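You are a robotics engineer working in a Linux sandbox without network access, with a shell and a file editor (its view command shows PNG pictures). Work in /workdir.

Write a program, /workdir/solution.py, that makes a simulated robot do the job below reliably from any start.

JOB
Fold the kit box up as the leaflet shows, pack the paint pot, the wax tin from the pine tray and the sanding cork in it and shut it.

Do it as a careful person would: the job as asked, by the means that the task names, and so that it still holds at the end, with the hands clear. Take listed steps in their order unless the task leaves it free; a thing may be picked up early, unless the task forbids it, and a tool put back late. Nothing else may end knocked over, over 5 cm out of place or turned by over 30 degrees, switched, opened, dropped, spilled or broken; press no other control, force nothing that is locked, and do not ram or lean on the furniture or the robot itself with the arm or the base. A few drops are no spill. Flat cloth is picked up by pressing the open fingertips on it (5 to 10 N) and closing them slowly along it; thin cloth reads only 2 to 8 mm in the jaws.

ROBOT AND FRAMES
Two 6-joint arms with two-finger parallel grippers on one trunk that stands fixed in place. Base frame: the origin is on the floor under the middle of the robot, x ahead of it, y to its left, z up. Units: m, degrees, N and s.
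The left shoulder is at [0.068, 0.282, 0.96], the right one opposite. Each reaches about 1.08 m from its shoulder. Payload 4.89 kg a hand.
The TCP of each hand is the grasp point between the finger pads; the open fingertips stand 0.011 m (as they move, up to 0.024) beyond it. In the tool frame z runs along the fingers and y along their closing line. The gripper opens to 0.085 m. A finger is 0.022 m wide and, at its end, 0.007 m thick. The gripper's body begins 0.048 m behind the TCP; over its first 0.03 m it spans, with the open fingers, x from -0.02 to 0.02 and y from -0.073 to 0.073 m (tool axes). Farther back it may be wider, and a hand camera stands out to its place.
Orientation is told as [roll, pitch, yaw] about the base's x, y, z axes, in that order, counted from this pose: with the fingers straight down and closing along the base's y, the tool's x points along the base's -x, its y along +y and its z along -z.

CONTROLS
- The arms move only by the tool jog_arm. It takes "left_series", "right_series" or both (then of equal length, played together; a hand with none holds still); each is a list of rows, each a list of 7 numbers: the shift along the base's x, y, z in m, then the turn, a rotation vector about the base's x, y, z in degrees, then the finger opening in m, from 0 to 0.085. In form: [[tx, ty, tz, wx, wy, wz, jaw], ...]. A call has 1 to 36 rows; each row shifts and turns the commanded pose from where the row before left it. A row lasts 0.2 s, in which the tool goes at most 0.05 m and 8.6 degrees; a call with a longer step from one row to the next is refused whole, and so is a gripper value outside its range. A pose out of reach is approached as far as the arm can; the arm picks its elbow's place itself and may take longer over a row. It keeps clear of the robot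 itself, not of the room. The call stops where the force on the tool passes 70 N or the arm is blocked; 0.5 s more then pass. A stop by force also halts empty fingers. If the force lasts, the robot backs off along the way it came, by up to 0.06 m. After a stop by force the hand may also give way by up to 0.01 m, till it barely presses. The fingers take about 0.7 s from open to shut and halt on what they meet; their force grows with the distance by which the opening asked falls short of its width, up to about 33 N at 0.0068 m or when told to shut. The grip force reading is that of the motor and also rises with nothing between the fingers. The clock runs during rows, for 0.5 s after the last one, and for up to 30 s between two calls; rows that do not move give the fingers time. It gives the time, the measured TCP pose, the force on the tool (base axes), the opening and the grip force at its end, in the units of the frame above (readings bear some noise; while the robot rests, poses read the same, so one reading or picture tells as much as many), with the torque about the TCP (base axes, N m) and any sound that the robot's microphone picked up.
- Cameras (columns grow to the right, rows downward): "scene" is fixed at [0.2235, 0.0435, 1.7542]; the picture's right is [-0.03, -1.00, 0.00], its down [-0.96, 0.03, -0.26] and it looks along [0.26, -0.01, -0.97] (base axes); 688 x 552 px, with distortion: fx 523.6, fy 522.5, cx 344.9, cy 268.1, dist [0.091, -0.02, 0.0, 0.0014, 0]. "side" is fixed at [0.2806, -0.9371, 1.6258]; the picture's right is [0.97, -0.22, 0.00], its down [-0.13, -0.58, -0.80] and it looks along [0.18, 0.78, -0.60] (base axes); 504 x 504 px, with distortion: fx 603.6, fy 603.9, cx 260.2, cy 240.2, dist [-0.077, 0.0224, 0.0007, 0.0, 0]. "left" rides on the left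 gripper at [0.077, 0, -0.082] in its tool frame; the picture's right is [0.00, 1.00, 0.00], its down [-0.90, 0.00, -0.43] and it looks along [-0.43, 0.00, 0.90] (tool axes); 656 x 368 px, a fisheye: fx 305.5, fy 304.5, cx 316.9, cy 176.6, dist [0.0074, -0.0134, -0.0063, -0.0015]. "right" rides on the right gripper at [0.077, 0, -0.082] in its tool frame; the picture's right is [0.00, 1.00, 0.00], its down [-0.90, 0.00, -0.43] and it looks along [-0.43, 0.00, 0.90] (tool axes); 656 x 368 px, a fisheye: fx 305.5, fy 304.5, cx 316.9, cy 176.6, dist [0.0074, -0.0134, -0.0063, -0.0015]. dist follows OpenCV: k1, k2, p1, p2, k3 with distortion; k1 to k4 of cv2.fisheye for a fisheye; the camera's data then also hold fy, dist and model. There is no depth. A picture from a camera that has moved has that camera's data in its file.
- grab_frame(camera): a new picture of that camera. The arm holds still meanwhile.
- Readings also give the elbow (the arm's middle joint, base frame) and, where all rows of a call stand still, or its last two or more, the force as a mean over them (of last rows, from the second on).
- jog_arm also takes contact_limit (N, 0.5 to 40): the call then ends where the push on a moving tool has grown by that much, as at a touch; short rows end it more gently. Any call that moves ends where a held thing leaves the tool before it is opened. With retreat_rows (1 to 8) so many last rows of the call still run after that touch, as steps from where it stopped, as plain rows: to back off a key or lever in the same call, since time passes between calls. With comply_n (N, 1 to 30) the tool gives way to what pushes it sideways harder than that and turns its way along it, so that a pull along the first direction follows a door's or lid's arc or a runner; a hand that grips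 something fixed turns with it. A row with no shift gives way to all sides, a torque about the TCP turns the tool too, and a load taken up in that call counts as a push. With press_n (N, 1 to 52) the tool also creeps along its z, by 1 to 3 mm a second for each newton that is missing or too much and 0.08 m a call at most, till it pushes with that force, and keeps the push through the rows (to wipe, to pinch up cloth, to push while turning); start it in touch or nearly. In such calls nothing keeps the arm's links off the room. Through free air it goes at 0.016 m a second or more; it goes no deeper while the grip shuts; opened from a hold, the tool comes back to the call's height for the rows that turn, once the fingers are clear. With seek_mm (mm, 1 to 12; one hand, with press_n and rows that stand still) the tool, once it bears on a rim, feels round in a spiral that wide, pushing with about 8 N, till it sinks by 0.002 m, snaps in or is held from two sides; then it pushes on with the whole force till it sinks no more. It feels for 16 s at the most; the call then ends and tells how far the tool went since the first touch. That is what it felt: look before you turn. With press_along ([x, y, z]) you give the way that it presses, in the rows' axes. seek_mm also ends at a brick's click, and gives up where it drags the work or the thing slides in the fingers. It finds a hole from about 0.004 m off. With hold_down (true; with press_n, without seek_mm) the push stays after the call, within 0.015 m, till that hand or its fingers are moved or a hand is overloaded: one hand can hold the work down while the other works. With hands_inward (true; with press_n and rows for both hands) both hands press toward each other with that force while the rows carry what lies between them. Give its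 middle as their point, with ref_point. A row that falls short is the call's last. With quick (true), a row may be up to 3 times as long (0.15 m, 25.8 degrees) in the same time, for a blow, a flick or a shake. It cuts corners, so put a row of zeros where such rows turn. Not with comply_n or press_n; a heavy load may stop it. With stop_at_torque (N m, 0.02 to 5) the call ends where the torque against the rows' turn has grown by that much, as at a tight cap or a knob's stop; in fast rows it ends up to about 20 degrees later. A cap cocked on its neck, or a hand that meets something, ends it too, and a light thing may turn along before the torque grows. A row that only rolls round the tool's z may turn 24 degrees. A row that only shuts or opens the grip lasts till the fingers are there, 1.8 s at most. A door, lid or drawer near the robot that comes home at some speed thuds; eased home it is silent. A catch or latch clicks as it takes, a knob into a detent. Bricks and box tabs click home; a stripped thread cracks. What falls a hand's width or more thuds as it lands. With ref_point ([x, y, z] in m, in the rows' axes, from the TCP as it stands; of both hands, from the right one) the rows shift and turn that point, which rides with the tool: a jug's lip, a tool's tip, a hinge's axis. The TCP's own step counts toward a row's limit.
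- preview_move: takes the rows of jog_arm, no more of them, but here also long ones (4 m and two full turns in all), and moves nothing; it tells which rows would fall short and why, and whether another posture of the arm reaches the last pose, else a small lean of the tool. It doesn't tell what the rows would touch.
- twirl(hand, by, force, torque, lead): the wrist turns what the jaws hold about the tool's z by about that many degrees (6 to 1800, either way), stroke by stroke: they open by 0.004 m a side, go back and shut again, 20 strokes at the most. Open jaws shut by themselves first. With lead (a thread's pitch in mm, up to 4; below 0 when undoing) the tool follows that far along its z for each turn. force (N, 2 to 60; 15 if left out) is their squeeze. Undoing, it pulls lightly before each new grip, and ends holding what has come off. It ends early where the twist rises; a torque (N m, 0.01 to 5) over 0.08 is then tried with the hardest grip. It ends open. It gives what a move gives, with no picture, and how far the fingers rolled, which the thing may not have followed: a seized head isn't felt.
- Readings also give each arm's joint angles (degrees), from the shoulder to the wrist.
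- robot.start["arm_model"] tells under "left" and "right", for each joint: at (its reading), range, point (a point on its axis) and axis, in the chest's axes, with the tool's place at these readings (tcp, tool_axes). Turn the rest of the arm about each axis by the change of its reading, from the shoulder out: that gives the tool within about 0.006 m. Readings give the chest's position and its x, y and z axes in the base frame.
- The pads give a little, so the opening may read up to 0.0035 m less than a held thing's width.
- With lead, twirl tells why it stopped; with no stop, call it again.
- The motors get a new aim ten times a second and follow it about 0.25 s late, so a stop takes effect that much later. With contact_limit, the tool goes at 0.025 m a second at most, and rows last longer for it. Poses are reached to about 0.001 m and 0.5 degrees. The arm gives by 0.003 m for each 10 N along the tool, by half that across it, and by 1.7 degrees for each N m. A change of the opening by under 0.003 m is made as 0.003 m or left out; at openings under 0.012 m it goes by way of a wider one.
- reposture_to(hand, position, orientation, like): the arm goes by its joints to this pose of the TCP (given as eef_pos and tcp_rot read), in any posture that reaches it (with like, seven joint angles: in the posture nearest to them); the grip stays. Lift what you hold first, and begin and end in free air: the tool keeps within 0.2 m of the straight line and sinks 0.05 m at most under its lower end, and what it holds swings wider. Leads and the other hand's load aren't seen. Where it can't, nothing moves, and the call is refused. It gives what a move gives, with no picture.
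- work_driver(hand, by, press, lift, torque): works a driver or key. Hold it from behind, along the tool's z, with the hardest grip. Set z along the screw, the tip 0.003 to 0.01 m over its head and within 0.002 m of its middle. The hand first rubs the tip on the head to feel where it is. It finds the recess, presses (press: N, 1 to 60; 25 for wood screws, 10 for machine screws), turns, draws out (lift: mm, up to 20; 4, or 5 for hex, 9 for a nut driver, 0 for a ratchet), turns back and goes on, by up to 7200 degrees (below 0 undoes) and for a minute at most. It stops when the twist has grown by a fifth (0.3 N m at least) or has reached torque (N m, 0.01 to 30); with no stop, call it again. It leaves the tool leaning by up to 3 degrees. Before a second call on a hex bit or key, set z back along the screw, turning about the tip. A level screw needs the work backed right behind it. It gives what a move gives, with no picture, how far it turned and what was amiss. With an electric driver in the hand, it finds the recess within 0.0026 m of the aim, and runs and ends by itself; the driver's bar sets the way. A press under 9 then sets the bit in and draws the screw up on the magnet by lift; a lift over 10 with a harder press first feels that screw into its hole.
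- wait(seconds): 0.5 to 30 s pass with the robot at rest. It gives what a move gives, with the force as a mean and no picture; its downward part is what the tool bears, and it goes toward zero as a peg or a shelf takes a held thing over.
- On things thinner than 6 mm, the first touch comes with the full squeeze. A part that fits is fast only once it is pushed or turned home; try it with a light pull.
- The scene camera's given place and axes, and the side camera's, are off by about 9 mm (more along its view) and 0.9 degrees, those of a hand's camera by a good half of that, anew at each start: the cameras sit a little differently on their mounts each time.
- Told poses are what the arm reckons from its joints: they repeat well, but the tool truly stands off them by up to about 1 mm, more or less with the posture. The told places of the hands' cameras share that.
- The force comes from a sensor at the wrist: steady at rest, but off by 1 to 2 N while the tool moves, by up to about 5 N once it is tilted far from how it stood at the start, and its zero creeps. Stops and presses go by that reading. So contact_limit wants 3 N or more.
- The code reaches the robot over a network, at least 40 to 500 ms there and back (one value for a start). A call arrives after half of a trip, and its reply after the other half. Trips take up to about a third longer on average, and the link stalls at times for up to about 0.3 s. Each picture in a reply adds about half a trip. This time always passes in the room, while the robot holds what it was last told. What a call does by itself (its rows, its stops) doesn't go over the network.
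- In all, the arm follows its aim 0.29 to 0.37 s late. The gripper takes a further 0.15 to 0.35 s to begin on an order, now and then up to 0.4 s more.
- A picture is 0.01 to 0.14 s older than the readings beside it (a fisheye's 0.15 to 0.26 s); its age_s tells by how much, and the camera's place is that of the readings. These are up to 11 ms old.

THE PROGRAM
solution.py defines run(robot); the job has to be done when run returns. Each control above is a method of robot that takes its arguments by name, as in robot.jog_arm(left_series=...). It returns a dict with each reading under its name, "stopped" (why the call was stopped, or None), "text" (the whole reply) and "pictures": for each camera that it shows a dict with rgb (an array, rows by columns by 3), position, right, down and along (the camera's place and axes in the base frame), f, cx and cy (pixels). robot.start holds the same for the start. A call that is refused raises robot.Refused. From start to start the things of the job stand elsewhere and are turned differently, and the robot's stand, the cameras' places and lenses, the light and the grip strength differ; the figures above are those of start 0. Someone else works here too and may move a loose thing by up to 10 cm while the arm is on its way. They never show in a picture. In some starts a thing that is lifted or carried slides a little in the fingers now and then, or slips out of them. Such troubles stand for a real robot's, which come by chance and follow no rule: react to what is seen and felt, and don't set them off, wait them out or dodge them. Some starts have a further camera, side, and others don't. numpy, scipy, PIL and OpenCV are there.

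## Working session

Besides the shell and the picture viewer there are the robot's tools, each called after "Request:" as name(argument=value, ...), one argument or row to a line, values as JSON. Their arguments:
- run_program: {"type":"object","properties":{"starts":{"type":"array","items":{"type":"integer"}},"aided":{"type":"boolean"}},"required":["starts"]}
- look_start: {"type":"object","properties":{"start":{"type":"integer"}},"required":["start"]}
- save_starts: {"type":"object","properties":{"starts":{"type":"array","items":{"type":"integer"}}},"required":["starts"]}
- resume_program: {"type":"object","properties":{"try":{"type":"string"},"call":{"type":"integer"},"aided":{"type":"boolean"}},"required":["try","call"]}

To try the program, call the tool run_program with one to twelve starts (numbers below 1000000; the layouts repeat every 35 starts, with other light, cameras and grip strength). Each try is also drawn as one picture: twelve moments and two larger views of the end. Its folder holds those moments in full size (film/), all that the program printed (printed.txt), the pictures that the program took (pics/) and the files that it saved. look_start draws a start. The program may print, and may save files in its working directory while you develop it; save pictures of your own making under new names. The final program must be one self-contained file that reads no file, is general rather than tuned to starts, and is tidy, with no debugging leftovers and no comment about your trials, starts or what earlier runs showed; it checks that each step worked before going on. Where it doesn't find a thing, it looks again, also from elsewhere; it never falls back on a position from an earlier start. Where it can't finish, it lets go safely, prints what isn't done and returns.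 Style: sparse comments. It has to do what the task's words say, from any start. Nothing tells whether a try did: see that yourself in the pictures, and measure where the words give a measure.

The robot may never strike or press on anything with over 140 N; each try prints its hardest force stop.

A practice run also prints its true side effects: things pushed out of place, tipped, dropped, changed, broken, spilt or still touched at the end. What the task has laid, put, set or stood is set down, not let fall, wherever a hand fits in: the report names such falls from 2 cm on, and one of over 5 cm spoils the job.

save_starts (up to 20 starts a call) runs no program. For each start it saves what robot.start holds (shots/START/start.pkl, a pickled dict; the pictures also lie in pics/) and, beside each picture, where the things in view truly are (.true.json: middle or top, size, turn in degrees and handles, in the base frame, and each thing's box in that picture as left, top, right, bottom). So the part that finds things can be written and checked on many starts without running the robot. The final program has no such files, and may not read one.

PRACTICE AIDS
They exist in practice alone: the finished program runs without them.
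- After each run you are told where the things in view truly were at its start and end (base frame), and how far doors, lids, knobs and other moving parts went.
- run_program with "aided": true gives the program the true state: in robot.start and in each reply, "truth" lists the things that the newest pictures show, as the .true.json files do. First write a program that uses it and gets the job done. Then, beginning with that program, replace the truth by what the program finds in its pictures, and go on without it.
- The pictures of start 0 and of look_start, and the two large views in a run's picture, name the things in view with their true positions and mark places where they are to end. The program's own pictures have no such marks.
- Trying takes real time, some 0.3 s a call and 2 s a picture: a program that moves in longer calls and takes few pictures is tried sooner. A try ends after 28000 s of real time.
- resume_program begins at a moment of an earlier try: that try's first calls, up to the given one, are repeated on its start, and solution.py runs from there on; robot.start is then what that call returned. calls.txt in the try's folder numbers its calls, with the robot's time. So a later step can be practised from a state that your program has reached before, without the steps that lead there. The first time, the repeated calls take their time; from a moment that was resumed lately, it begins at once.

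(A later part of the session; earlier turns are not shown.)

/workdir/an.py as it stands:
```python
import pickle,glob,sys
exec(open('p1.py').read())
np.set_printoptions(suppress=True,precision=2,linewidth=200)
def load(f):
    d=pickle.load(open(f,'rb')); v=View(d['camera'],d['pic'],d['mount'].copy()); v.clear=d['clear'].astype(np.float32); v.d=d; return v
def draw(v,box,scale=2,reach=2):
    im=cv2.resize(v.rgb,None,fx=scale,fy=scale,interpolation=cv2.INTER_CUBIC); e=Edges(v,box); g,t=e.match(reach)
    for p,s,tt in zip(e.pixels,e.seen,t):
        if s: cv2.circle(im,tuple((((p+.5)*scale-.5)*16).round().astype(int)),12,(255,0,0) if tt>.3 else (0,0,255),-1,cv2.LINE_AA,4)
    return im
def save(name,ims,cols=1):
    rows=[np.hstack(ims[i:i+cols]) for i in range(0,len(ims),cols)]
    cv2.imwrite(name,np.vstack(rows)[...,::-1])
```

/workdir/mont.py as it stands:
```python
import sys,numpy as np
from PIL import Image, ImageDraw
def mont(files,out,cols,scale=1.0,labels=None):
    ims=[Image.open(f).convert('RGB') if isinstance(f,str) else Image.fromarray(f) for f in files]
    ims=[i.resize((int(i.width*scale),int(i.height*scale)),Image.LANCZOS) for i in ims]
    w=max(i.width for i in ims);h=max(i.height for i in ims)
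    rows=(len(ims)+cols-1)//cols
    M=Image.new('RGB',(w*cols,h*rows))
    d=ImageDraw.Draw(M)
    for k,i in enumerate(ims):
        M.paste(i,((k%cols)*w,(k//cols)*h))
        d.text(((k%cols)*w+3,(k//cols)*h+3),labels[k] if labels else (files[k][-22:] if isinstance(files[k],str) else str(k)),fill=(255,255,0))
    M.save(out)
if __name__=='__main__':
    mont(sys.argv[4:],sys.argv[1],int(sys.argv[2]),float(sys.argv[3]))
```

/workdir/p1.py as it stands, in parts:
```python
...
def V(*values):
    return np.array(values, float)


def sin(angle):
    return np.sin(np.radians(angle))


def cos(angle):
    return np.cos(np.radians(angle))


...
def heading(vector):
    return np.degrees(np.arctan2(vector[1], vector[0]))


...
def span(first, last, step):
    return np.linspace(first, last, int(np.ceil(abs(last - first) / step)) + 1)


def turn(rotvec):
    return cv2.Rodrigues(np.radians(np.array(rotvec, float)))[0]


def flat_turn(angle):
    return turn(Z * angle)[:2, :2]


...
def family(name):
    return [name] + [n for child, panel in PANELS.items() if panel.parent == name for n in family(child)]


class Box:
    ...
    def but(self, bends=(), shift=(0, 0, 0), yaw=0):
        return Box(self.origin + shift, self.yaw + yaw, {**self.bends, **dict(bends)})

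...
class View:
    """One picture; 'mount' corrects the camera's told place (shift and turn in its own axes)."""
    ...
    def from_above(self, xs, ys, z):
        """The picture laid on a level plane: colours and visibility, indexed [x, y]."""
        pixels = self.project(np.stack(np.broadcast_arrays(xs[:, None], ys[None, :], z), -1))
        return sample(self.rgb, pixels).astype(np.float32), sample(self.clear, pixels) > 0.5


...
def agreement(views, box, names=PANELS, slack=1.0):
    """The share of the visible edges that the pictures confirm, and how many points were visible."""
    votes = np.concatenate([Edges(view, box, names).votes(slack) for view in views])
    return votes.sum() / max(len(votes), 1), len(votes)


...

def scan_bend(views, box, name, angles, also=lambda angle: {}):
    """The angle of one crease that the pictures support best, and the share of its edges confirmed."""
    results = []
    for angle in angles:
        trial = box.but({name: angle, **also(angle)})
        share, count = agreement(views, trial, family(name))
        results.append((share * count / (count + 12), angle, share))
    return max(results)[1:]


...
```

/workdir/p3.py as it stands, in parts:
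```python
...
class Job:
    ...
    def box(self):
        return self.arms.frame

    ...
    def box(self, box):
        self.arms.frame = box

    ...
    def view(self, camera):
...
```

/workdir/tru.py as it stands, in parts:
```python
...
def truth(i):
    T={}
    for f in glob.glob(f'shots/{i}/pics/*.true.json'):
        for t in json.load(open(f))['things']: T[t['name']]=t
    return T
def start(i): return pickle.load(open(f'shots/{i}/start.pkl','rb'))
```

View /workdir/a.png

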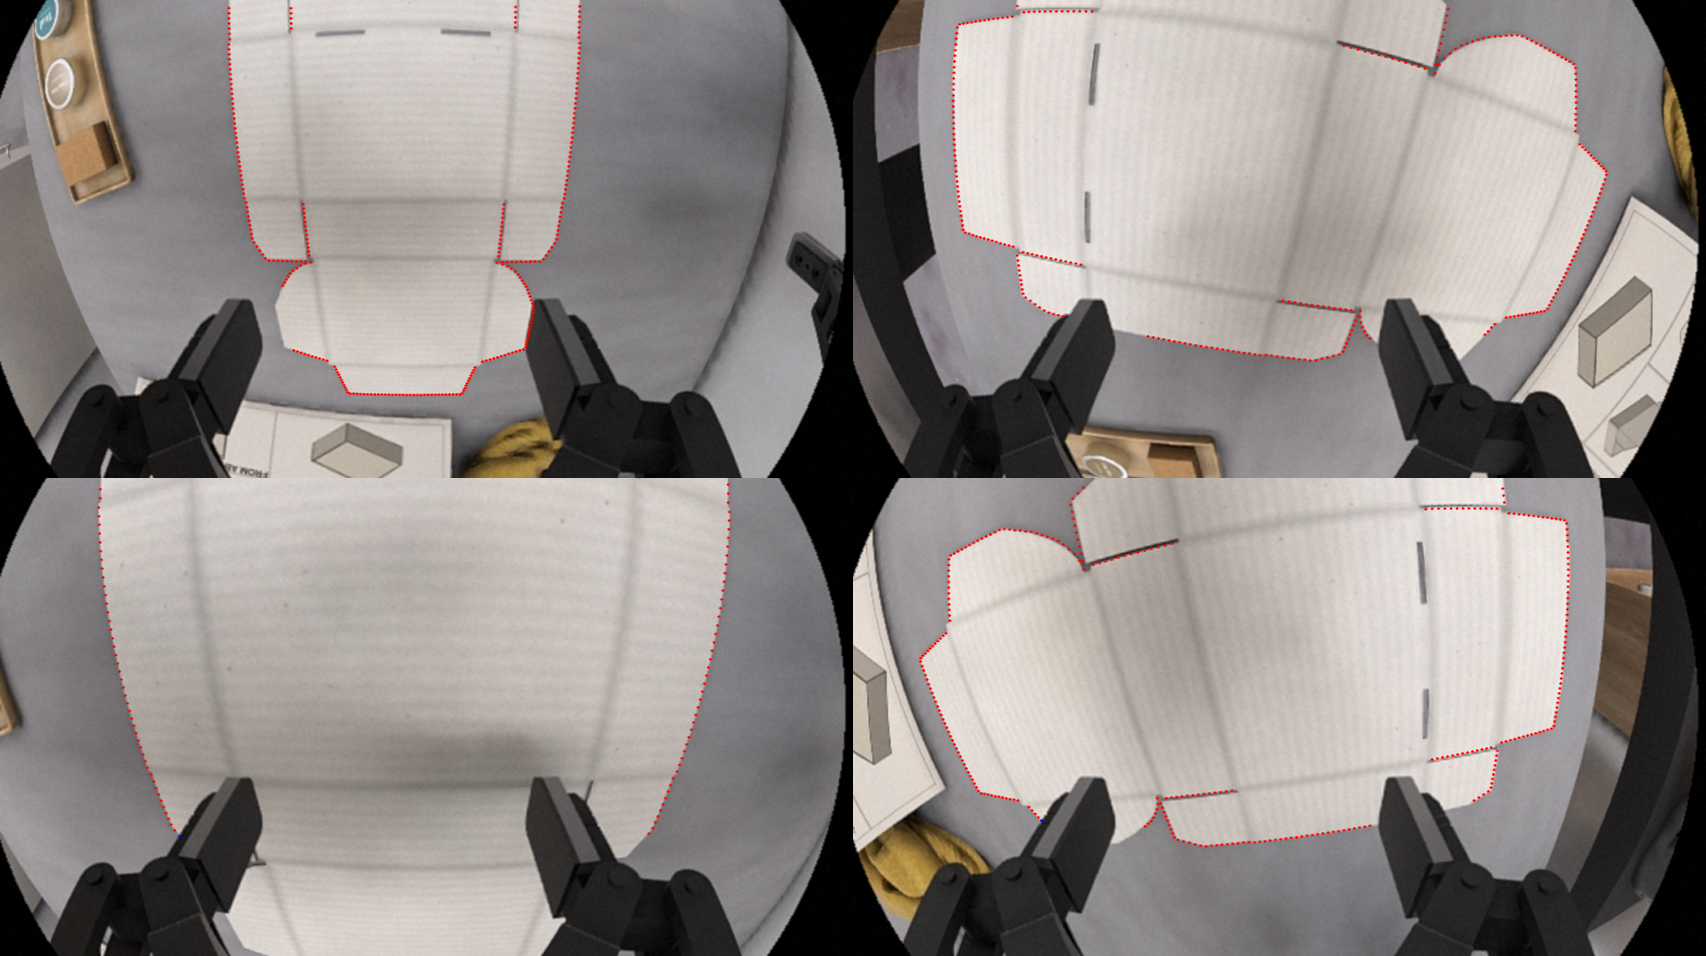

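```bash
cd /workdir && ls runs/026_start29/pics | tail -30; python3 - <<'EOF'
import json,glob,collections
c=collections.Counter()
for i in range(35):
    names={}
    for f in glob.glob(f'shots/{i}/**/*.true.json',recursive=True):
        d=json.load(open(f)); 
        for t in (d['things'] if isinstance(d,dict) else d): names[t['name']]=t
    c.update(n for n in names if not n.startswith('kit box'))
    if i<6: print(i,{n:(t.get('centre') or t.get('top'),t.get('yaw')) for n,t in names.items() if not n.startswith('kit box')})
print(c)
EOF
```

```text
257_right.json
257_right.png
259_right.json
259_right.png
261_right.json
261_right.png
265_right.json
265_right.png
267_right.json
267_right.png
271_scene.json
271_scene.png
272_side.json
272_side.png
274_right.json
274_right.png
281_right.json
281_right.png
283_right.json
283_right.png
291_right.json
291_right.png
293_right.json
293_right.png
301_right.json
301_right.png
302_scene.json
302_scene.png
303_side.json
303_side.png
0 {'paint pot': ([0.369, -0.164, 0.757], -9.0), 'wax tin': ([0.382, -0.089, 0.755], -9.0), 'sanding cork': ([0.394, -0.012, 0.756], -9.0), 'yellow t-shirt': ([0.939, 0.356, 0.775], None), 'pine tray': ([0.382, -0.087, 0.747], -9.0), 'box leaflet': ([0.912, 0.032, 0.873], -83.0)}
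1 {'paint pot': ([0.407, -0.103, 0.756], 119.0), 'wax tin': ([0.341, -0.14, 0.754], 120.0), 'sanding cork': ([0.273, -0.178, 0.754], 120.0), 'pine tray': ([0.339, -0.141, 0.746], 120.0), 'box leaflet': ([0.867, -0.017, 0.873], -95.0)}
2 {'paint pot': ([0.384, -0.181, 0.756], -86.0), 'wax tin': ([0.46, -0.176, 0.754], -86.0), 'sanding cork': ([0.538, -0.171, 0.754], -86.0), 'pine tray': ([0.462, -0.176, 0.746], -86.0)}
3 {'paint pot': ([0.36, -0.136, 0.756], -100.0), 'wax tin': ([0.435, -0.149, 0.754], -100.0), 'sanding cork': ([0.512, -0.163, 0.754], -100.0)}
4 {'paint pot': ([0.32, -0.146, 0.756], -53.0), 'wax tin': ([0.381, -0.1, 0.754], -53.0), 'sanding cork': ([0.443, -0.053, 0.754], -53.0), 'yellow t-shirt': ([0.939, 0.357, 0.775], None)}
5 {'paint pot': ([0.4, -0.187, 0.756], -46.0), 'wax tin': ([0.455, -0.134, 0.754], -46.0), 'sanding cork': ([0.511, -0.081, 0.754], -46.0), 'pine tray': ([0.456, -0.133, 0.746], -46.0), 'yellow t-shirt': ([0.989, 0.306, 0.775], None)}
Counter({'paint pot': 35, 'wax tin': 35, 'sanding cork': 35, 'pine tray': 24, 'yellow t-shirt': 11, 'box leaflet': 8})
```

```bash
cd /workdir && python3 mont.py a.png 2 1.2 runs/026_start29/pics/{274,283,293,301}_right.png && python3 - <<'EOF'
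import json,glob
for i in range(35):
    names={}
    for f in glob.glob(f'shots/{i}/**/*.true.json',recursive=True):
        d=json.load(open(f)); 
        for t in (d['things'] if isinstance(d,dict) else d): names[t['name']]=t
    print(i,*[(tuple(int(1000*x) for x in names[n]['centre'])) for n in ('paint pot','wax tin','sanding cork')],names['sanding cork']['yaw'], *( [names[n]['size'] for n in ('paint pot','wax tin','sanding cork')] if i<3 else []))
EOF
```

```text
0 (369, -164, 757) (382, -89, 755) (394, -12, 756) -9.0 [0.046, 0.046, 0.025] [0.052, 0.052, 0.02] [0.07, 0.045, 0.02]
1 (407, -103, 756) (341, -140, 754) (273, -178, 754) 120.0 [0.046, 0.046, 0.025] [0.052, 0.052, 0.02] [0.07, 0.045, 0.02]
2 (384, -181, 756) (460, -176, 754) (538, -171, 754) -86.0 [0.046, 0.046, 0.025] [0.052, 0.052, 0.02] [0.07, 0.045, 0.02]
3 (360, -136, 756) (435, -149, 754) (512, -163, 754) -100.0
4 (320, -146, 756) (381, -100, 754) (443, -53, 754) -53.0
5 (400, -187, 756) (455, -134, 754) (511, -81, 754) -46.0
6 (347, -55, 756) (421, -71, 754) (497, -88, 754) -102.0
7 (279, -150, 756) (349, -121, 754) (422, -91, 754) -68.0
8 (327, -210, 756) (328, -134, 754) (329, -56, 754) -1.0
9 (375, -15, 756) (448, -37, 754) (522, -60, 754) -107.0
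10 (295, -129, 756) (348, -75, 754) (403, -19, 754) -44.0
11 (314, -63, 756) (369, -116, 754) (425, -170, 754) -134.0
12 (457, -176, 756) (407, -119, 754) (356, -60, 754) 41.0
13 (482, -134, 758) (408, -118, 755) (332, -101, 755) 78.0
14 (463, 38, 756) (488, -34, 754) (513, -107, 754) -161.0
15 (443, -152, 756) (421, -80, 754) (398, -5, 754) 17.0
16 (321, -173, 756) (396, -159, 754) (472, -144, 754) -79.0
17 (532, -97, 756) (458, -111, 754) (381, -126, 754) 101.0
18 (290, -78, 756) (356, -115, 754) (424, -154, 754) -119.0
19 (333, -113, 756) (409, -120, 754) (487, -126, 754) -95.0
20 (363, -113, 756) (438, -124, 754) (515, -135, 754) -98.0
21 (380, -105, 758) (456, -113, 755) (534, -120, 755) -96.0
22 (338, -77, 756) (409, -105, 754) (482, -134, 754) -112.0
23 (318, -10, 756) (393, -25, 754) (469, -40, 754) -102.0
24 (440, -93, 756) (371, -125, 754) (300, -158, 754) 115.0
25 (294, 56, 756) (315, -17, 754) (338, -92, 754) -163.0
26 (307, -64, 756) (364, -115, 754) (422, -167, 754) -132.0
27 (281, -187, 756) (350, -157, 754) (422, -125, 754) -66.0
28 (503, -138, 756) (434, -106, 754) (363, -73, 754) 65.0
29 (308, -203, 756) (339, -134, 754) (371, -63, 754) -24.0
30 (440, -39, 756) (511, -66, 754) (584, -93, 754) -110.0
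31 (320, -151, 756) (392, -126, 754) (466, -100, 754) -71.0
32 (534, -112, 756) (462, -137, 754) (388, -162, 754) 109.0
33 (460, -228, 756) (460, -152, 754) (460, -74, 754) 0.0
34 (538, -92, 756) (468, -120, 754) (395, -148, 754) 111.0
```

View /workdir/a.png

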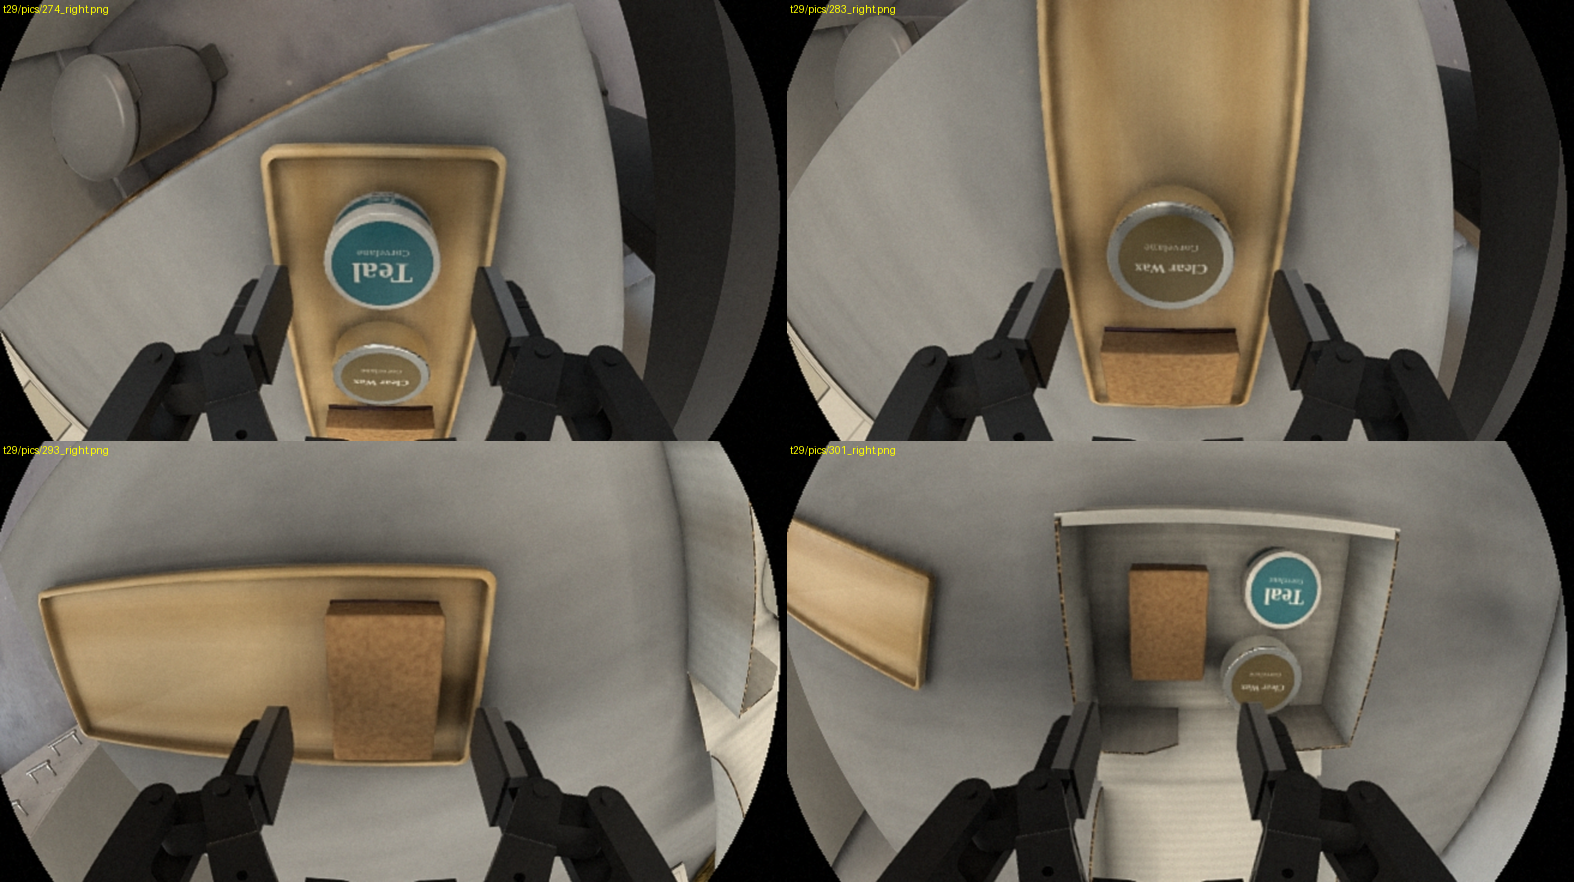

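```bash
cd /workdir && grep -n -A1 -E "front|roll|du |edge" runs/012_start29/printed.txt | cut -c1-210 | tail -32; echo; cat runs/015_start29/printed.txt | cut -c1-200 | tail -22; awk '/^def run/{p=1} p' runs/015_start29/solution.py; cat runs/016_start29/printed.txt | cut -c1-200 | head -12
```

```text
15:  edge [  -0.1 -146.9   -0.3] [ 0.5 -2.5  1.7]
16-[27] 49.5  r tip [   0.  -146.9   -0.2] err [ 0.  -4.1  0.5] F [ -0.2 -12.    3.8] jaw 0.0  
17:  edge [   0.  -146.9   -0.2] [ -0.2 -12.1   3.7]
18-[28] 51.0 pry r tip [   0.2 -144.7   14.3] err [ 0.2 -4.3 -0.5] F [ 1.9 -9.6  0.5] jaw 0.0  
--
58:  edge [-189.2   -9.9   -0.1] [-1.2  0.3  1.5]
59:  edge [-186.    -9.7    0. ] [-1.3 -0.1  1.5]
60:  edge [-184.    -9.5   -0.1] [-4.3 -0.1  2.4]
61:  edge [-183.5  -10.     0.1] [-11.1  -0.2   3.4]
62:  edge [-183.   -10.     0.1] [-9.9 -0.2  2.9]
63-[101] 218.6  r tip [-182.3   -9.7    0. ] err [-4.2  0.3  0.7] F [-14.1  -2.3   4. ] jaw 0.0  
--
69:du 8.690696721573829
70:[108] 228.0 front r tip [-163.6   -9.7   29. ] err [-0.1  0.3 -0.7] F [-1.8 -0.7  0.6] jaw 0.0  
71-   [109] {'lbe': 89.8, 'rbe': 90.0, 'ls': 79.5, 'rs': 78.5, 'lfe': 87.2, 'rfe': 88.7, 'wt': 5.1, 'iw': 44.1} [9. 3. 1.] -89.0 0
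72:[110] 230.2 front r tip [-131.3   -9.6   68.9] err [ 0.1  0.3 -0.4] F [-1.3  0.3 -0.3] jaw 0.0  
73-   [111] {'lbe': 89.8, 'rbe': 90.0, 'ls': 79.5, 'rs': 78.5, 'lfe': 87.2, 'fw': 20.2, 'rfe': 88.7, 'wt': 9.8, 'iw': 55.0} [9. 3. 1.] -89.0 0
74:[112] 232.5 front r tip [-87.8  -9.9  88.5] err [-0.   0.  -0.5] F [-1.2  0.5  0.7] jaw 0.0  
75-   [113] {'lbe': 89.8, 'rbe': 90.0, 'ls': 79.5, 'rs': 78.5, 'lfe': 87.2, 'fw': 49.3, 'rfe': 88.7, 'wt': 10.3, 'iw': 57.1} [9. 3. 1.] -89.0 0
76:[114] 234.7 front r tip [-43.1  -9.7  85.3] err [-0.6  0.3 -0.2] F [-1.   0.6  1. ] jaw 0.0  
77-   [115] {'lbe': 89.8, 'rbe': 90.0, 'ls': 79.5, 'rs': 78.5, 'lfe': 87.2, 'fw': 78.1, 'rfe': 88.7, 'wt': 10.5, 'iw': 57.7} [9. 3. 1.] -89.0 0
--
79:[119] 246.6 roll1 r tip [-69.4 -29.1  61.1] err [-0.1  0.9  0.3] F [0.2 0.5 2.5] jaw 85.2  
80-   [120] {'lbe': 89.8, 'rbe': 90.0, 'ls': 80.4, 'rs': 79.8, 'lfe': 92.5, 'fw': 89.5, 'rfe': 94.1, 'wt': 10.7, 'iw': 65.0} [9. 3. 1.] -89.0 0
81:[121] 251.0 roll2 r tip [-42.3 -29.3  30.3] err [0.9 0.7 1.6] F [ 0.4 -0.9  1.7] jaw 38.4 stopped in row 14 (right hand): the held thing left the tool; the commanded pose is now th 
82-   [125] {'lbe': 89.8, 'rbe': 90.0, 'ls': 85.0, 'rs': 85.0, 'lfe': 90.2, 'fw': 89.9, 'rfe': 89.9, 'wt': 14.0, 'iw': 112.6} [9. 3. 1.] -89.0 0
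--
89:    front(b,'right')
90-    ~~~~~^^^^^^^^^^^
91:  File "solution.py", line 160, in front
92:    b.go(**{h:way},step=5,say='roll2'); b.look(h)
93-    ~~~~^^^^^^^^^^^^^^^^^^^^^^^^^^^^^^

[1] 253.0  r tip [-52.4 -29.6  26. ] err [2.7 0.3 6.5] F [ 4.1 -1.9 12. ] jaw 18.0  
[2] 254.8 roll4 r tip [-57.4 -30.3  22.6] err [ 0.7 -0.3  0.6] F [2.1 0.1 1. ] jaw 7.9 stopped in row 4 (right hand): the held thing left the tool; the comma 
   [3] {'iw': 123.2, 'wt': 53.5, 'rfe': 89.9, 'fw': 90.3, 'lbe': 89.8, 'ls': 88.1, 'rs': 88.1, 'rbe': 90.0, 'lfe': 89.9} [9. 3. 1.] -89.0 0
[5] 259.4 over l tip [-58.   39.1  64.5] err [ 0.2 -0.8 -0.5] F [0.1 0.3 0. ] jaw 0.0  
   [6] {'iw': 124.4, 'wt': 51.1, 'rfe': 89.9, 'fw': 90.3, 'lbe': 89.8, 'ls': 88.2, 'rs': 88.2, 'rbe': 90.0, 'lfe': 89.9} [9. 2. 1.] -90.0 0
[7] 261.7 down l tip [-56.7  39.4  58.7] err [ 1.3 -0.5  5.7] F [-0.2 -1.5 18.6] jaw 0.0  
   [8] {'iw': 103.6, 'wt': 73.9, 'rfe': 89.6, 'fw': 89.9, 'lbe': 89.8, 'ls': 88.8, 'rs': 88.8, 'rbe': 90.0, 'lfe': 89.6} [9. 2. 1.] -90.0 0
[9] 263.2 down l tip [-56.5  39.4  58.6] err [ 1.5 -0.5  8.6] F [-1.6 -1.9 27.1] jaw 0.0  
   [10] {'iw': 103.8, 'wt': 73.7, 'rfe': 89.8, 'fw': 90.1, 'lbe': 89.8, 'ls': 88.8, 'rs': 88.8, 'rbe': 90.0, 'lfe': 89.8} [9. 2. 1.] -90.0 0
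[11] 264.8 down l tip [-56.2  39.4  58.5] err [ 1.8 -0.5 11.5] F [-3.6 -2.2 36.6] jaw 0.0  
   [12] {'iw': 104.3, 'wt': 73.2, 'rfe': 90.3, 'fw': 90.5, 'lbe': 89.8, 'ls': 88.8, 'rs': 88.8, 'rbe': 90.0, 'lfe': 90.2} [9. 2. 1.] -90.0 0
[13] 266.3 down l tip [-55.8  39.2  58.2] err [ 2.2 -0.6 14.2] F [-5.7 -2.5 45.7] jaw 0.0  
   [14] {'iw': 104.3, 'wt': 73.1, 'rfe': 90.3, 'fw': 90.5, 'lbe': 89.8, 'ls': 88.8, 'rs': 88.8, 'rbe': 90.0, 'lfe': 90.3} [9. 2. 1.] -90.0 0
   [16] {'iw': 108.5, 'wt': 68.5, 'rfe': 89.6, 'fw': 89.7, 'lbe': 89.8, 'ls': 88.7, 'rs': 88.7, 'rbe': 90.0, 'lfe': 89.6} [9. 2. 1.] -90.0 0
   [18] {'iw': 94.1, 'wt': 51.7, 'rfe': 89.5, 'fw': 87.8, 'lbe': 89.7, 'ls': 88.5, 'rs': 88.5, 'rbe': 89.9, 'lfe': 89.5} [-1.  2.  1.] -90.0 0
   [20] {'iw': 73.3, 'wt': 38.6, 'rfe': 88.3, 'fw': 51.7, 'lbe': 89.4, 'ls': 86.1, 'rs': 85.7, 'rbe': 89.6, 'lfe': 87.2} [5. 1. 1.] -90.0 0
   [24] {'iw': 73.3, 'wt': 38.6, 'rfe': 88.3, 'fw': 51.7, 'lbe': 89.4, 'ls': 86.1, 'rs': 85.7, 'rbe': 89.6, 'lfe': 87.2} [5. 1. 1.] -90.0 0
def run(robot):
    b=Bot(robot); b.o=V(446,186,740); h='right'; du=8.69; v=-30*Y
    def grip(inner,lean,jaw,c):
        R=tool(180,lean,90); y=rot(-Y,lean)@X
        return (inner-y*(jaw/2+c)+v+X*du,R,jaw)
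    def both(rho,r):
        p=chain(89,rho,r); lean=np.interp(rho,[100,150],[10,0])
        return grip(p,lean,max(0,(p[0]+71)/cos(lean)),0)
    b.go(**{h:[both(rho,36) for rho in (140,150,160,168)]},step=5)
    p,R,j=both(176,33)
    p=V(-66.8+du,-30,22)
    b.go(**{h:[(p,R,8)]*4},step=5,say='roll4'); b.look(h)
    up(b,'left',90)
    RL=tool(90,20,-90)
    t=V(-66.8+du,40,53)
    b.go(left=[(V(20,50,100),tool(90,20,-120),0),(t+Z*30,RL,0),(t+Z*12,RL,0)],say='over'); b.look('left')
    for d in (0,3,6,9,12):
        r=b.go(left=[(t-Z*d,RL,0)],step=2,say='down'); b.look(h)
        if b.F('left')[2]>45: break
    b.go(left=[(t+Z*30,RL,0)]); b.look(h)
    b.go(**{h:[(p,R,30)]*3}); b.look(h)
    b.go(**{h:[(p+Z*80,R,30)]}); b.look(h)
    b.go(left=[(V(100,150,200),tool(yaw=-80),0)],right=[(V(-30,-120,120),tool(yaw=90),85)])
    b.look('scene','side','right')
[1] 263.3 pinch r tip [-57.9 -30.1  22.1] err [ 0.2 -0.2  0.1] F [-0.9  0.9 -0.1] jaw 6.5  
   [2] {'rfe': 89.6, 'wt': 76.2, 'iw': 104.2, 'fw': 90.0, 'lfe': 89.6, 'rs': 88.8, 'ls': 88.8, 'rbe': 89.9, 'lbe': 89.8} [9. 2. 1.] -90.0 0
[3] 265.7 pinch r tip [-58.  -29.8  22.4] err [0.1 0.1 0.4] F [-0.7 -1.4 -0.7] jaw 6.5  
   [4] {'rfe': 89.6, 'wt': 78.4, 'iw': 102.0, 'fw': 89.9, 'lfe': 89.6, 'rs': 88.9, 'ls': 88.9, 'rbe': 89.9, 'lbe': 89.8} [9. 3. 1.] -90.0 0
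[5] 267.5 down l tip [-56.3  39.7  58.2] err [ 1.7 -0.3 10.2] F [ 0.6 -7.4 31.7] jaw 0.0  
   [6] {'rfe': 89.6, 'wt': 79.4, 'iw': 101.0, 'fw': 89.9, 'lfe': 89.6, 'rs': 88.9, 'ls': 88.9, 'rbe': 89.9, 'lbe': 89.8} [9. 3. 1.] -90.0 0
[7] 270.2 lower r tip [-57.9 -29.3  22.1] err [ 0.2  0.5 10.1] F [-4.4 -2.  20.9] jaw 6.5  
   [8] {'rfe': 89.6, 'wt': 82.6, 'iw': 97.9, 'fw': 89.9, 'lfe': 89.6, 'rs': 89.0, 'ls': 89.0, 'rbe': 89.9, 'lbe': 89.8} [9. 3. 1.] -90.0 0
[9] 272.8  r tip [-57.7 -30.5  11.8] err [ 0.3 -0.6 -0.2] F [-0.2  0.   0. ] jaw 15.1  ['heard: click, click']
   [10] {'rfe': 89.6, 'wt': 91.6, 'iw': 88.9, 'fw': 89.6, 'lfe': 89.6, 'rs': 89.3, 'ls': 89.3, 'rbe': 89.9, 'lbe': 89.7} [9. 3. 1.] -90.0 0
   [12] {'rfe': 89.6, 'wt': 90.2, 'iw': 89.0, 'fw': 89.5, 'lfe': 89.6, 'rs': 89.3, 'ls': 89.3, 'rbe': 89.9, 'lbe': 89.7} [7. 4. 1.] -90.0 0
   [14] {'rfe': 89.6, 'wt': 90.2, 'iw': 89.0, 'fw': 89.5, 'lfe': 89.6, 'rs': 89.3, 'ls': 89.3, 'rbe': 89.9, 'lbe': 89.7} [7. 4. 1.] -90.0 0
```

```bash
cd /workdir && cat runs/030_start29/printed.txt | cut -c1-190; grep -A8 "^def behind" runs/030_start29/solution.py
```

```text
frame [382. 190. 740.] -1.0
   [4] {'wt': 87.2, 'bw': 34.8, 'rlw': 87.8, 'lid': -1.2, 'llw': 86.9, 'lf': 48.7, 'iw': 92.0} [ 45.3 -15.2   1. ] 179.0 0
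frame [427. 174. 740.] 269.0
[225.3   0.   54. ]
[6] 506.6 brace l tip [-67.5  -0.3  55. ] err [ -0.6  -0.3 -11.1] F [-1.5 -1.6 18.7] jaw 72.0  
[8] 511.0 up r tip [169.6  -0.9 131.9] err [-0.2 -0.9  0.5] F [ 0.5 -1.3  0. ] jaw 0.0  
   [9] {'wt': 87.2, 'bw': 34.8, 'rlw': 87.7, 'lid': 1.7, 'llw': 86.9, 'lf': 49.3, 'iw': 92.0} [0. 0. 1.] 179.0 0
[10] 513.6 up r tip [ 88.5  -0.7 165. ] err [ 0.1 -0.7 -0. ] F [ 1.1 -0.8  0.1] jaw 0.0  
   [11] {'wt': 87.2, 'bw': 82.6, 'rlw': 87.7, 'lid': 5.6, 'llw': 86.9, 'lf': 49.2, 'iw': 92.0} [0. 0. 1.] 179.0 0
[12] 515.9 up r tip [ 30.8  -1.2 152. ] err [ 0.3 -1.2  0.5] F [ 1.1 -0.5  0.8] jaw 0.0  
   [13] {'wt': 87.2, 'bw': 90.5, 'rlw': 87.7, 'lid': 23.2, 'llw': 86.9, 'lf': 49.2, 'iw': 92.0} [0. 0. 1.] 179.0 0
[14] 518.3 up r tip [ 10.   -0.6 114.5] err [ 0.1 -0.6  0.5] F [ 0.8 -0.6  1.5] jaw 0.0  
   [15] {'wt': 87.2, 'bw': 90.5, 'rlw': 87.7, 'lid': 45.5, 'llw': 86.9, 'lf': 49.2, 'iw': 92.0} [0. 0. 1.] 179.0 0
[16] 519.8  l tip [-104.8   -0.5   81.1] err [  8.3  -0.6 -42.1] F [-0.2 -0.  -0.7] jaw 70.3 stopped in row 3 (left hand): the held thing left the tool; the comman 
   [18] {'wt': 87.2, 'bw': 90.5, 'rlw': 87.7, 'lid': 45.6, 'llw': 86.9, 'lf': 49.2, 'iw': 92.0} [0. 0. 1.] 179.0 0
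[19] 523.6 150 r tip [12.5 -0.2 89.7] err [-0.  -0.1  0.3] F [ 0.8 -1.1  0.8] jaw 0.0  
   [20] {'wt': 87.2, 'bw': 90.5, 'rlw': 87.7, 'lid': 58.5, 'llw': 87.5, 'lf': 49.2, 'iw': 92.0} [0. 0. 1.] 179.0 0
[21] 529.1 wrench r tip [44.4 -0.5 63. ] err [-0.2 -0.5  0.5] F [ 1.4 -1.4  0.6] jaw 70.1  
   [23] {'wt': 87.2, 'bw': 90.5, 'rlw': 87.7, 'lid': 48.3, 'llw': 87.2, 'lf': 49.0, 'iw': 92.0} [-18.    1.7   1. ] 177.0 0
[-66.9   0.   86. ]
   [25] {'wt': 87.2, 'bw': 90.5, 'rlw': 87.7, 'lid': 42.8, 'llw': 87.2, 'lf': 62.3, 'iw': 92.0} [-18.    1.7   1. ] 177.0 0
[26] 533.4 tuck l tip [-88.1   0.3 104. ] err [-0.7  0.3 -0.3] F [-2.  -0.6 -0.3] jaw 0.0  
   [27] {'wt': 87.2, 'bw': 90.5, 'rlw': 87.7, 'lid': 45.8, 'llw': 87.2, 'lf': 89.2, 'iw': 92.0} [-18.    1.7   1. ] 177.0 0
[28] 535.3 tuck l tip [-79.8   0.1  92.5] err [-0.8  0.1 -0.6] F [-1.6  0.3  0.3] jaw 0.0  
   [29] {'wt': 87.2, 'bw': 90.2, 'rlw': 87.7, 'lid': 47.8, 'llw': 87.2, 'lf': 105.0, 'iw': 92.0} [-18.    1.7   1. ] 177.0 0
[30] 537.2 tuck l tip [-67.    0.2  85.7] err [-0.2  0.1 -0.2] F [-1.1  0.2  0.4] jaw 0.0  
   [31] {'wt': 87.2, 'bw': 89.6, 'rlw': 87.7, 'lid': 49.3, 'llw': 87.2, 'lf': 122.1, 'iw': 92.0} [-18.    1.7   1. ] 177.0 0
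[32] 539.6 lower l tip [-69.3   0.7  66.5] err [-0.3  0.7  0.5] F [-0.9 -0.4  0.1] jaw 0.0  
[32] 539.6 lower r tip [43.3 -1.  61.8] err [ 0.  -1.   0.9] F [ 1.5 -1.6  1.6] jaw 70.1  
   [33] {'wt': 87.2, 'bw': 88.9, 'rlw': 87.7, 'lid': 55.5, 'llw': 87.4, 'lf': 120.9, 'iw': 92.0} [-18.    1.7   1. ] 177.0 0
[34] 541.3 lower l tip [-70.5   0.4  60. ] err [-0.5  0.4  0. ] F [-1.  -0.8 -0.4] jaw 0.0  
[34] 541.3 lower r tip [42.1 -0.7 60.1] err [ 0.1 -0.7  1.1] F [ 0.4 -0.7  3.1] jaw 70.3  
   [35] {'wt': 87.2, 'bw': 89.4, 'rlw': 87.7, 'lid': 59.1, 'llw': 87.4, 'lf': 121.3, 'iw': 92.0} [-18.    1.7   1. ] 177.0 0
[36] 542.6 lower l tip [-71.6  -0.   59.6] err [-0.1 -0.  -0.4] F [-2.3 -1.1 -1.5] jaw 0.0  
[36] 542.6 lower r tip [41.  -0.6 58.9] err [ 0.5 -0.7  2.2] F [2.7 0.3 5.9] jaw 70.3  
   [37] {'wt': 87.2, 'bw': 90.3, 'rlw': 87.7, 'lid': 62.8, 'llw': 87.5, 'lf': 123.7, 'iw': 92.0} [-18.    1.7   1. ] 177.0 0
[38] 544.0 lower l tip [-73.4   0.4  59.7] err [-0.3  0.3 -0.3] F [-1.1  0.1 -1.4] jaw 0.0  
[38] 544.0 lower r tip [39.6 -0.8 56.8] err [ 0.4 -0.8  2.6] F [ 0.7 -1.   3.7] jaw 70.8  
   [39] {'wt': 87.2, 'bw': 88.0, 'rlw': 87.7, 'lid': 71.7, 'llw': 87.7, 'lf': 124.3, 'iw': 92.0} [-18.    1.7   1. ] 177.0 0
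   [41] {'wt': 87.2, 'bw': 90.4, 'rlw': 87.7, 'lid': 71.3, 'llw': 87.7, 'lf': 99.4, 'iw': 92.0} [-19.    1.7   1. ] 177.0 0
[42] 548.9 home r tip [37.   0.1 46.4] err [ 0.   0.1 -0.3] F [ 1.2 -0.2  2.1] jaw 70.1  
   [43] {'wt': 87.2, 'bw': 90.5, 'rlw': 88.1, 'lid': 91.5, 'llw': 88.1, 'lf': 88.8, 'iw': 92.0} [-20.    1.7   1. ] 177.0 0
   [45] {'wt': 87.2, 'bw': 90.4, 'rlw': 88.1, 'lid': 91.7, 'llw': 88.1, 'lf': 88.6, 'iw': 92.0} [-20.    1.7   1. ] 177.0 0
   [48] {'wt': 87.2, 'bw': 90.4, 'rlw': 88.1, 'lid': 91.7, 'llw': 88.1, 'lf': 88.6, 'iw': 92.0} [-20.    1.7   1. ] 177.0 0
   [49] {'wt': 87.2, 'bw': 90.4, 'rlw': 88.1, 'lid': 91.7, 'llw': 88.1, 'lf': 88.6, 'iw': 92.0} [-20.    1.7   1. ] 177.0 0
def behind(A,ab,r,lean):
    d=V(cos(ab),0,sin(ab)); n=V(sin(ab),0,-cos(ab))
    pts=PROF[:,:1]*V(-cos(lean),0,sin(lean))+PROF[:,1:]*V(sin(lean),0,cos(lean))
    pts=pts[pts@d+r<=132]
    return lidpt(A,ab-A,r)-n*(pts@n).min(),tool(0,lean,90),0
def run(robot):
    b=Bot(robot); b.frame(); h='right'
    R=tool(yaw=90); p=V(-67.1,0,30)
    b.go(left=[(V(-60,60,140),tool(yaw=45),20),(p+80*Z,R,20),(p,R,20),(p,R,0)],right=[(V(50,-330,200),tool(),0)])
```

```bash
cd /workdir && python3 - <<'EOF'
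import re
def sub(f,a,b,n=1):
    s=open(f).read(); assert s.count(a)>=1,(f,a[:50]); open(f,'w').write(s.replace(a,b) if n==0 else s.replace(a,b,n))
# ---- p1
sub('p1.py','''def scan_bend(views, box, name, angles, also=lambda angle: {}):
    """The angle of one crease that the pictures support best, and the share of its edges confirmed."""
    results = []
    for angle in angles:
        trial = box.but({name: angle, **also(angle)})
        share, count = agreement(views, trial, family(name))
        results.append((share * count / (count + 12), angle, share))
    return max(results)[1:]
''','''def scan_bend(views, box, name, angles, names):
    """The box with that angle of one crease which the named panels' edges support best."""
    def bent(angle):
        if name != 'inner wall':
            return box.but({name: angle})
        top = np.interp(angle, (35, 112, 180), (0, 39, 90))
        return box.but({'wall top': top, name: angle - top})

    def merit(trial):
        share, count = agreement(views, trial, names)
        return share * count / (count + 12)

    return max(map(bent, angles), key=merit)
''')
s=open('p1.py').read()
s+='''

# ---------------------------------------------------------------- the things to pack

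class Item:
    """A thing's top face: round with a label of the given radius, or oblong."""

    def __init__(self, name, length, width, height, label, spot):
        self.name, self.length, self.width, self.height, self.label, self.spot = name, length, width, height, label, V(*spot)

    def depth(self, points):
        """How far points, given about the thing's middle, lie within its outline."""
        if self.label:
            return self.width / 2 - np.linalg.norm(points, axis=-1)
        return (V(self.length, self.width) / 2 - np.abs(points)).min(-1)

    def colours(self, logs):
        """Per pixel, how much it looks like the thing's middle."""
        red, green, blue = np.moveaxis(logs, -1, 0)
        likeness = {'paint pot': (blue - red - 0.05) / 0.25,
                    'wax tin': np.minimum((red - blue - 0.1) / 0.25, (0.34 - red + green) / 0.08),
                    'sanding cork': (red - green - 0.2) / 0.1}
        return np.clip(likeness[self.name], 0, 1)

    def find(self, view, middle, floor, around):
        """The best match within 'around' of the middle: its score, its place and its turn."""
        steps = span(-around - 44, around + 44, 1)
        rgb, seen = view.from_above(middle[0] + steps, middle[1] + steps, floor + self.height)
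        grey = np.median(np.log(view.rgb[view.clear > 0] + 10.0) @ (np.eye(3) - 1 / 3), axis=0)
        logs = (np.log(cv2.GaussianBlur(rgb, (0, 0), 0.7) + 10) - grey).astype(np.float32)
        tinted = logs - 0.65 * logs.mean(2, keepdims=True)
        dx, dy = np.gradient(tinted, axis=(0, 1))
        xx, xy, yy = (dx * dx).sum(2), (dx * dy).sum(2), (dy * dy).sum(2)
        edges = np.array([xx - yy, 2 * xy]) / (xx + yy + 0.02**2) * seen
        colours = self.colours(logs) * seen
        grid = np.moveaxis(np.mgrid[-44:45, -44:45], 0, -1)

        def mean(image, stencil, weights):
            return cv2.filter2D(image, -1, (stencil / weights.sum()).astype(np.float32))[44:-44, 44:-44]

        def match(yaw):
            depth = self.depth(grid @ flat_turn(yaw))
            way = 2 * heading(np.gradient(depth))
            border = self.width / 2 - self.label if self.label else 0
            lines = np.exp(-depth**2) + np.exp(-(depth - border)**2)
            within = depth > border + 1
            without = np.abs(depth - border / 2) < 1 if self.label else np.abs(depth + 4) < 2
            score = mean(edges[0], lines * cos(way), lines) + mean(edges[1], lines * sin(way), lines)
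            score += 0.5 * (mean(colours, within, within) - mean(colours, without, without))
            return score.max(), middle - around + np.unravel_index(score.argmax(), score.shape), yaw

        best = max(map(match, [0] if self.label else np.arange(-90, 90, 5)), key=lambda found: found[0])
        return best if self.label else max(map(match, best[2] + np.arange(-4, 5)), key=lambda found: found[0])


ITEMS = [Item('paint pot', 46, 46, 25, 20, (-29, 31)), Item('wax tin', 52, 52, 20, 22.5, (32, 29)),
         Item('sanding cork', 70, 45, 20, None, (0, -32))]
'''
open('p1.py','w').write(s)
EOF
cat > t2.py <<'EOF'
exec(open('an.py').read())
import json,time
from PIL import Image
def pic(f):
    d=json.load(open(f+'.json')); d=dict(d); d['rgb']=np.array(Image.open(f+'.png').convert('RGB')); return d
for n,mid,fl in ((274,(339,-134),4),(283,(339,-134),4),(293,(339,-134),4),(301,(382,190),1.6)):
    p=pic(f'runs/026_start29/pics/{n}_right'); 
    if n==274: print({k:v for k,v in p.items() if k!='rgb'})
    v=View('right',p)
    for it in ITEMS:
        t=time.time(); print(n,it.name,it.find(v,V(*mid),740+fl,130),round(time.time()-t,2))
EOF
python3 t2.py
```

```text
{'position': [0.2769, -0.2738, 0.8838], 'right': [-0.9139, 0.4061, -0.0035], 'down': [0.3659, 0.8273, 0.4264], 'along': [0.1759, 0.3883, -0.9045], 'f': 305.5, 'cx': 316.9, 'cy': 176.6, 'fy': 304.5, 'dist': [0.0074, -0.0134, -0.0063, -0.0015], 'model': 'fisheye', 'age_s': 0.231}
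274 paint pot (np.float32(1.3422177), array([ 308., -204.]), 0) 0.07
274 wax tin (np.float32(0.9792559), array([ 337., -138.]), 0) 0.05
274 sanding cork (np.float32(0.65466046), array([360., -95.]), np.int64(-24)) 0.78
283 paint pot (np.float32(0.8680682), array([ 338., -137.]), 0) 0.04
283 wax tin (np.float32(0.9558848), array([ 338., -135.]), 0) 0.04
283 sanding cork (np.float32(0.8919694), array([372., -67.]), np.int64(-25)) 0.77
293 paint pot (np.float32(0.2828352), array([345., -49.]), 0) 0.05
293 wax tin (np.float32(0.38177985), array([ 283., -183.]), 0) 0.05
293 sanding cork (np.float32(0.73516), array([369., -62.]), np.int64(-26)) 0.76
301 paint pot (np.float32(1.3800838), array([357., 222.]), 0) 0.04
301 wax tin (np.float32(0.85470915), array([419., 216.]), 0) 0.04
301 sanding cork (np.float32(0.9872165), array([380., 158.]), np.int64(-1)) 0.77
```

```bash
cd /workdir && cat lib.py | head -30; cat tru.py; cat > t3.py <<'EOF'
exec(open('an.py').read())
import json
from tru import truth,start
rows=[]
for i in range(35):
    st=start(i); T=truth(i)
    v=View('scene',st['pictures']['scene'])
    grey=np.median(np.log(v.rgb[v.clear>0]+10.0)@(np.eye(3)-1/3),axis=0)
    out=[]
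    for it in ITEMS:
        c=1000*np.array(T[it.name]['centre']); s,p,y=it.find(v,c[:2].round(),744,30)
        rgb,_=v.from_above(p[0]+span(-12,12,1),p[1]+span(-12,12,1),744+it.height)
        l=np.median((np.log(rgb+10)-grey).reshape(-1,3),0); out+=[s,l[0]-l[2],l[0]-l[1]]
    tr=1000*np.array(T['wax tin']['centre'][:2]); 
    rows.append(out); 
rows=np.array(rows); 
for q in (0,10,50,90,100): print(q,np.percentile(rows,q,axis=0))
print(np.argsort(rows[:,1])[::-1][:6],np.sort(rows[:,1])[::-1][:6])
EOF
python3 t3.py
```

```text
import numpy as np, cv2, time
from scipy.spatial.transform import Rotation as Rot
R0=np.diag([-1.,1,-1])
def rpy2R(rpy): return Rot.from_euler('xyz',rpy,degrees=True).as_matrix()@R0
def R2rpy(R): return Rot.from_matrix(R@R0.T).as_euler('xyz',degrees=True)
def project(cam,P):
    P=np.asarray(P,float); d=P-cam['position']
    x,y,z=d@cam['right'],d@cam['down'],d@cam['along']
    k=cam['dist']
    if cam['model']=='fisheye':
        r=np.hypot(x,y); th=np.arctan2(r,z); t2=th*th
        s=th*(1+t2*(k[0]+t2*(k[1]+t2*(k[2]+t2*k[3]))))/np.maximum(r,1e-9)
        u,v=x*s,y*s
    else:
        x,y=x/z,y/z; r2=x*x+y*y; s=1+r2*(k[0]+r2*(k[1]+r2*k[4]))
        u=x*s+2*k[2]*x*y+k[3]*(r2+2*x*x); v=y*s+k[2]*(r2+2*y*y)+2*k[3]*x*y
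    return np.stack([cam['cx']+cam['f']*u,cam['cy']+cam['fy']*v],-1)
def plane_view(cam,o,ex,ey,w,h,res):
    j,i=np.meshgrid(np.arange(w),np.arange(h))
    P=np.asarray(o)+j[...,None]*res*np.asarray(ex)+i[...,None]*res*np.asarray(ey)
    uv=project(cam,P).astype(np.float32)
    return cv2.remap(cam['rgb'],uv[...,0],uv[...,1],cv2.INTER_CUBIC)
import json,glob,pickle,numpy as np
def truth(i):
    T={}
    for f in glob.glob(f'shots/{i}/pics/*.true.json'):
        for t in json.load(open(f))['things']: T[t['name']]=t
    return T
def start(i): return pickle.load(open(f'shots/{i}/start.pkl','rb'))
0 [ 0.87 -0.57 -0.51  0.84  0.12  0.04  0.42 -0.01  0.01]
10 [ 0.96 -0.52 -0.47  0.92  0.2   0.06  0.69  0.57  0.22]
50 [ 1.4  -0.42 -0.36  1.01  0.34  0.11  0.75  0.59  0.23]
90 [ 1.42 -0.12 -0.09  1.06  0.44  0.13  0.82  0.6   0.24]
100 [ 1.44 -0.07 -0.07  1.11  0.46  0.13  0.9   0.62  0.25]
[19 22 30 26 31  6] [-0.07 -0.11 -0.11 -0.12 -0.12 -0.16]
```

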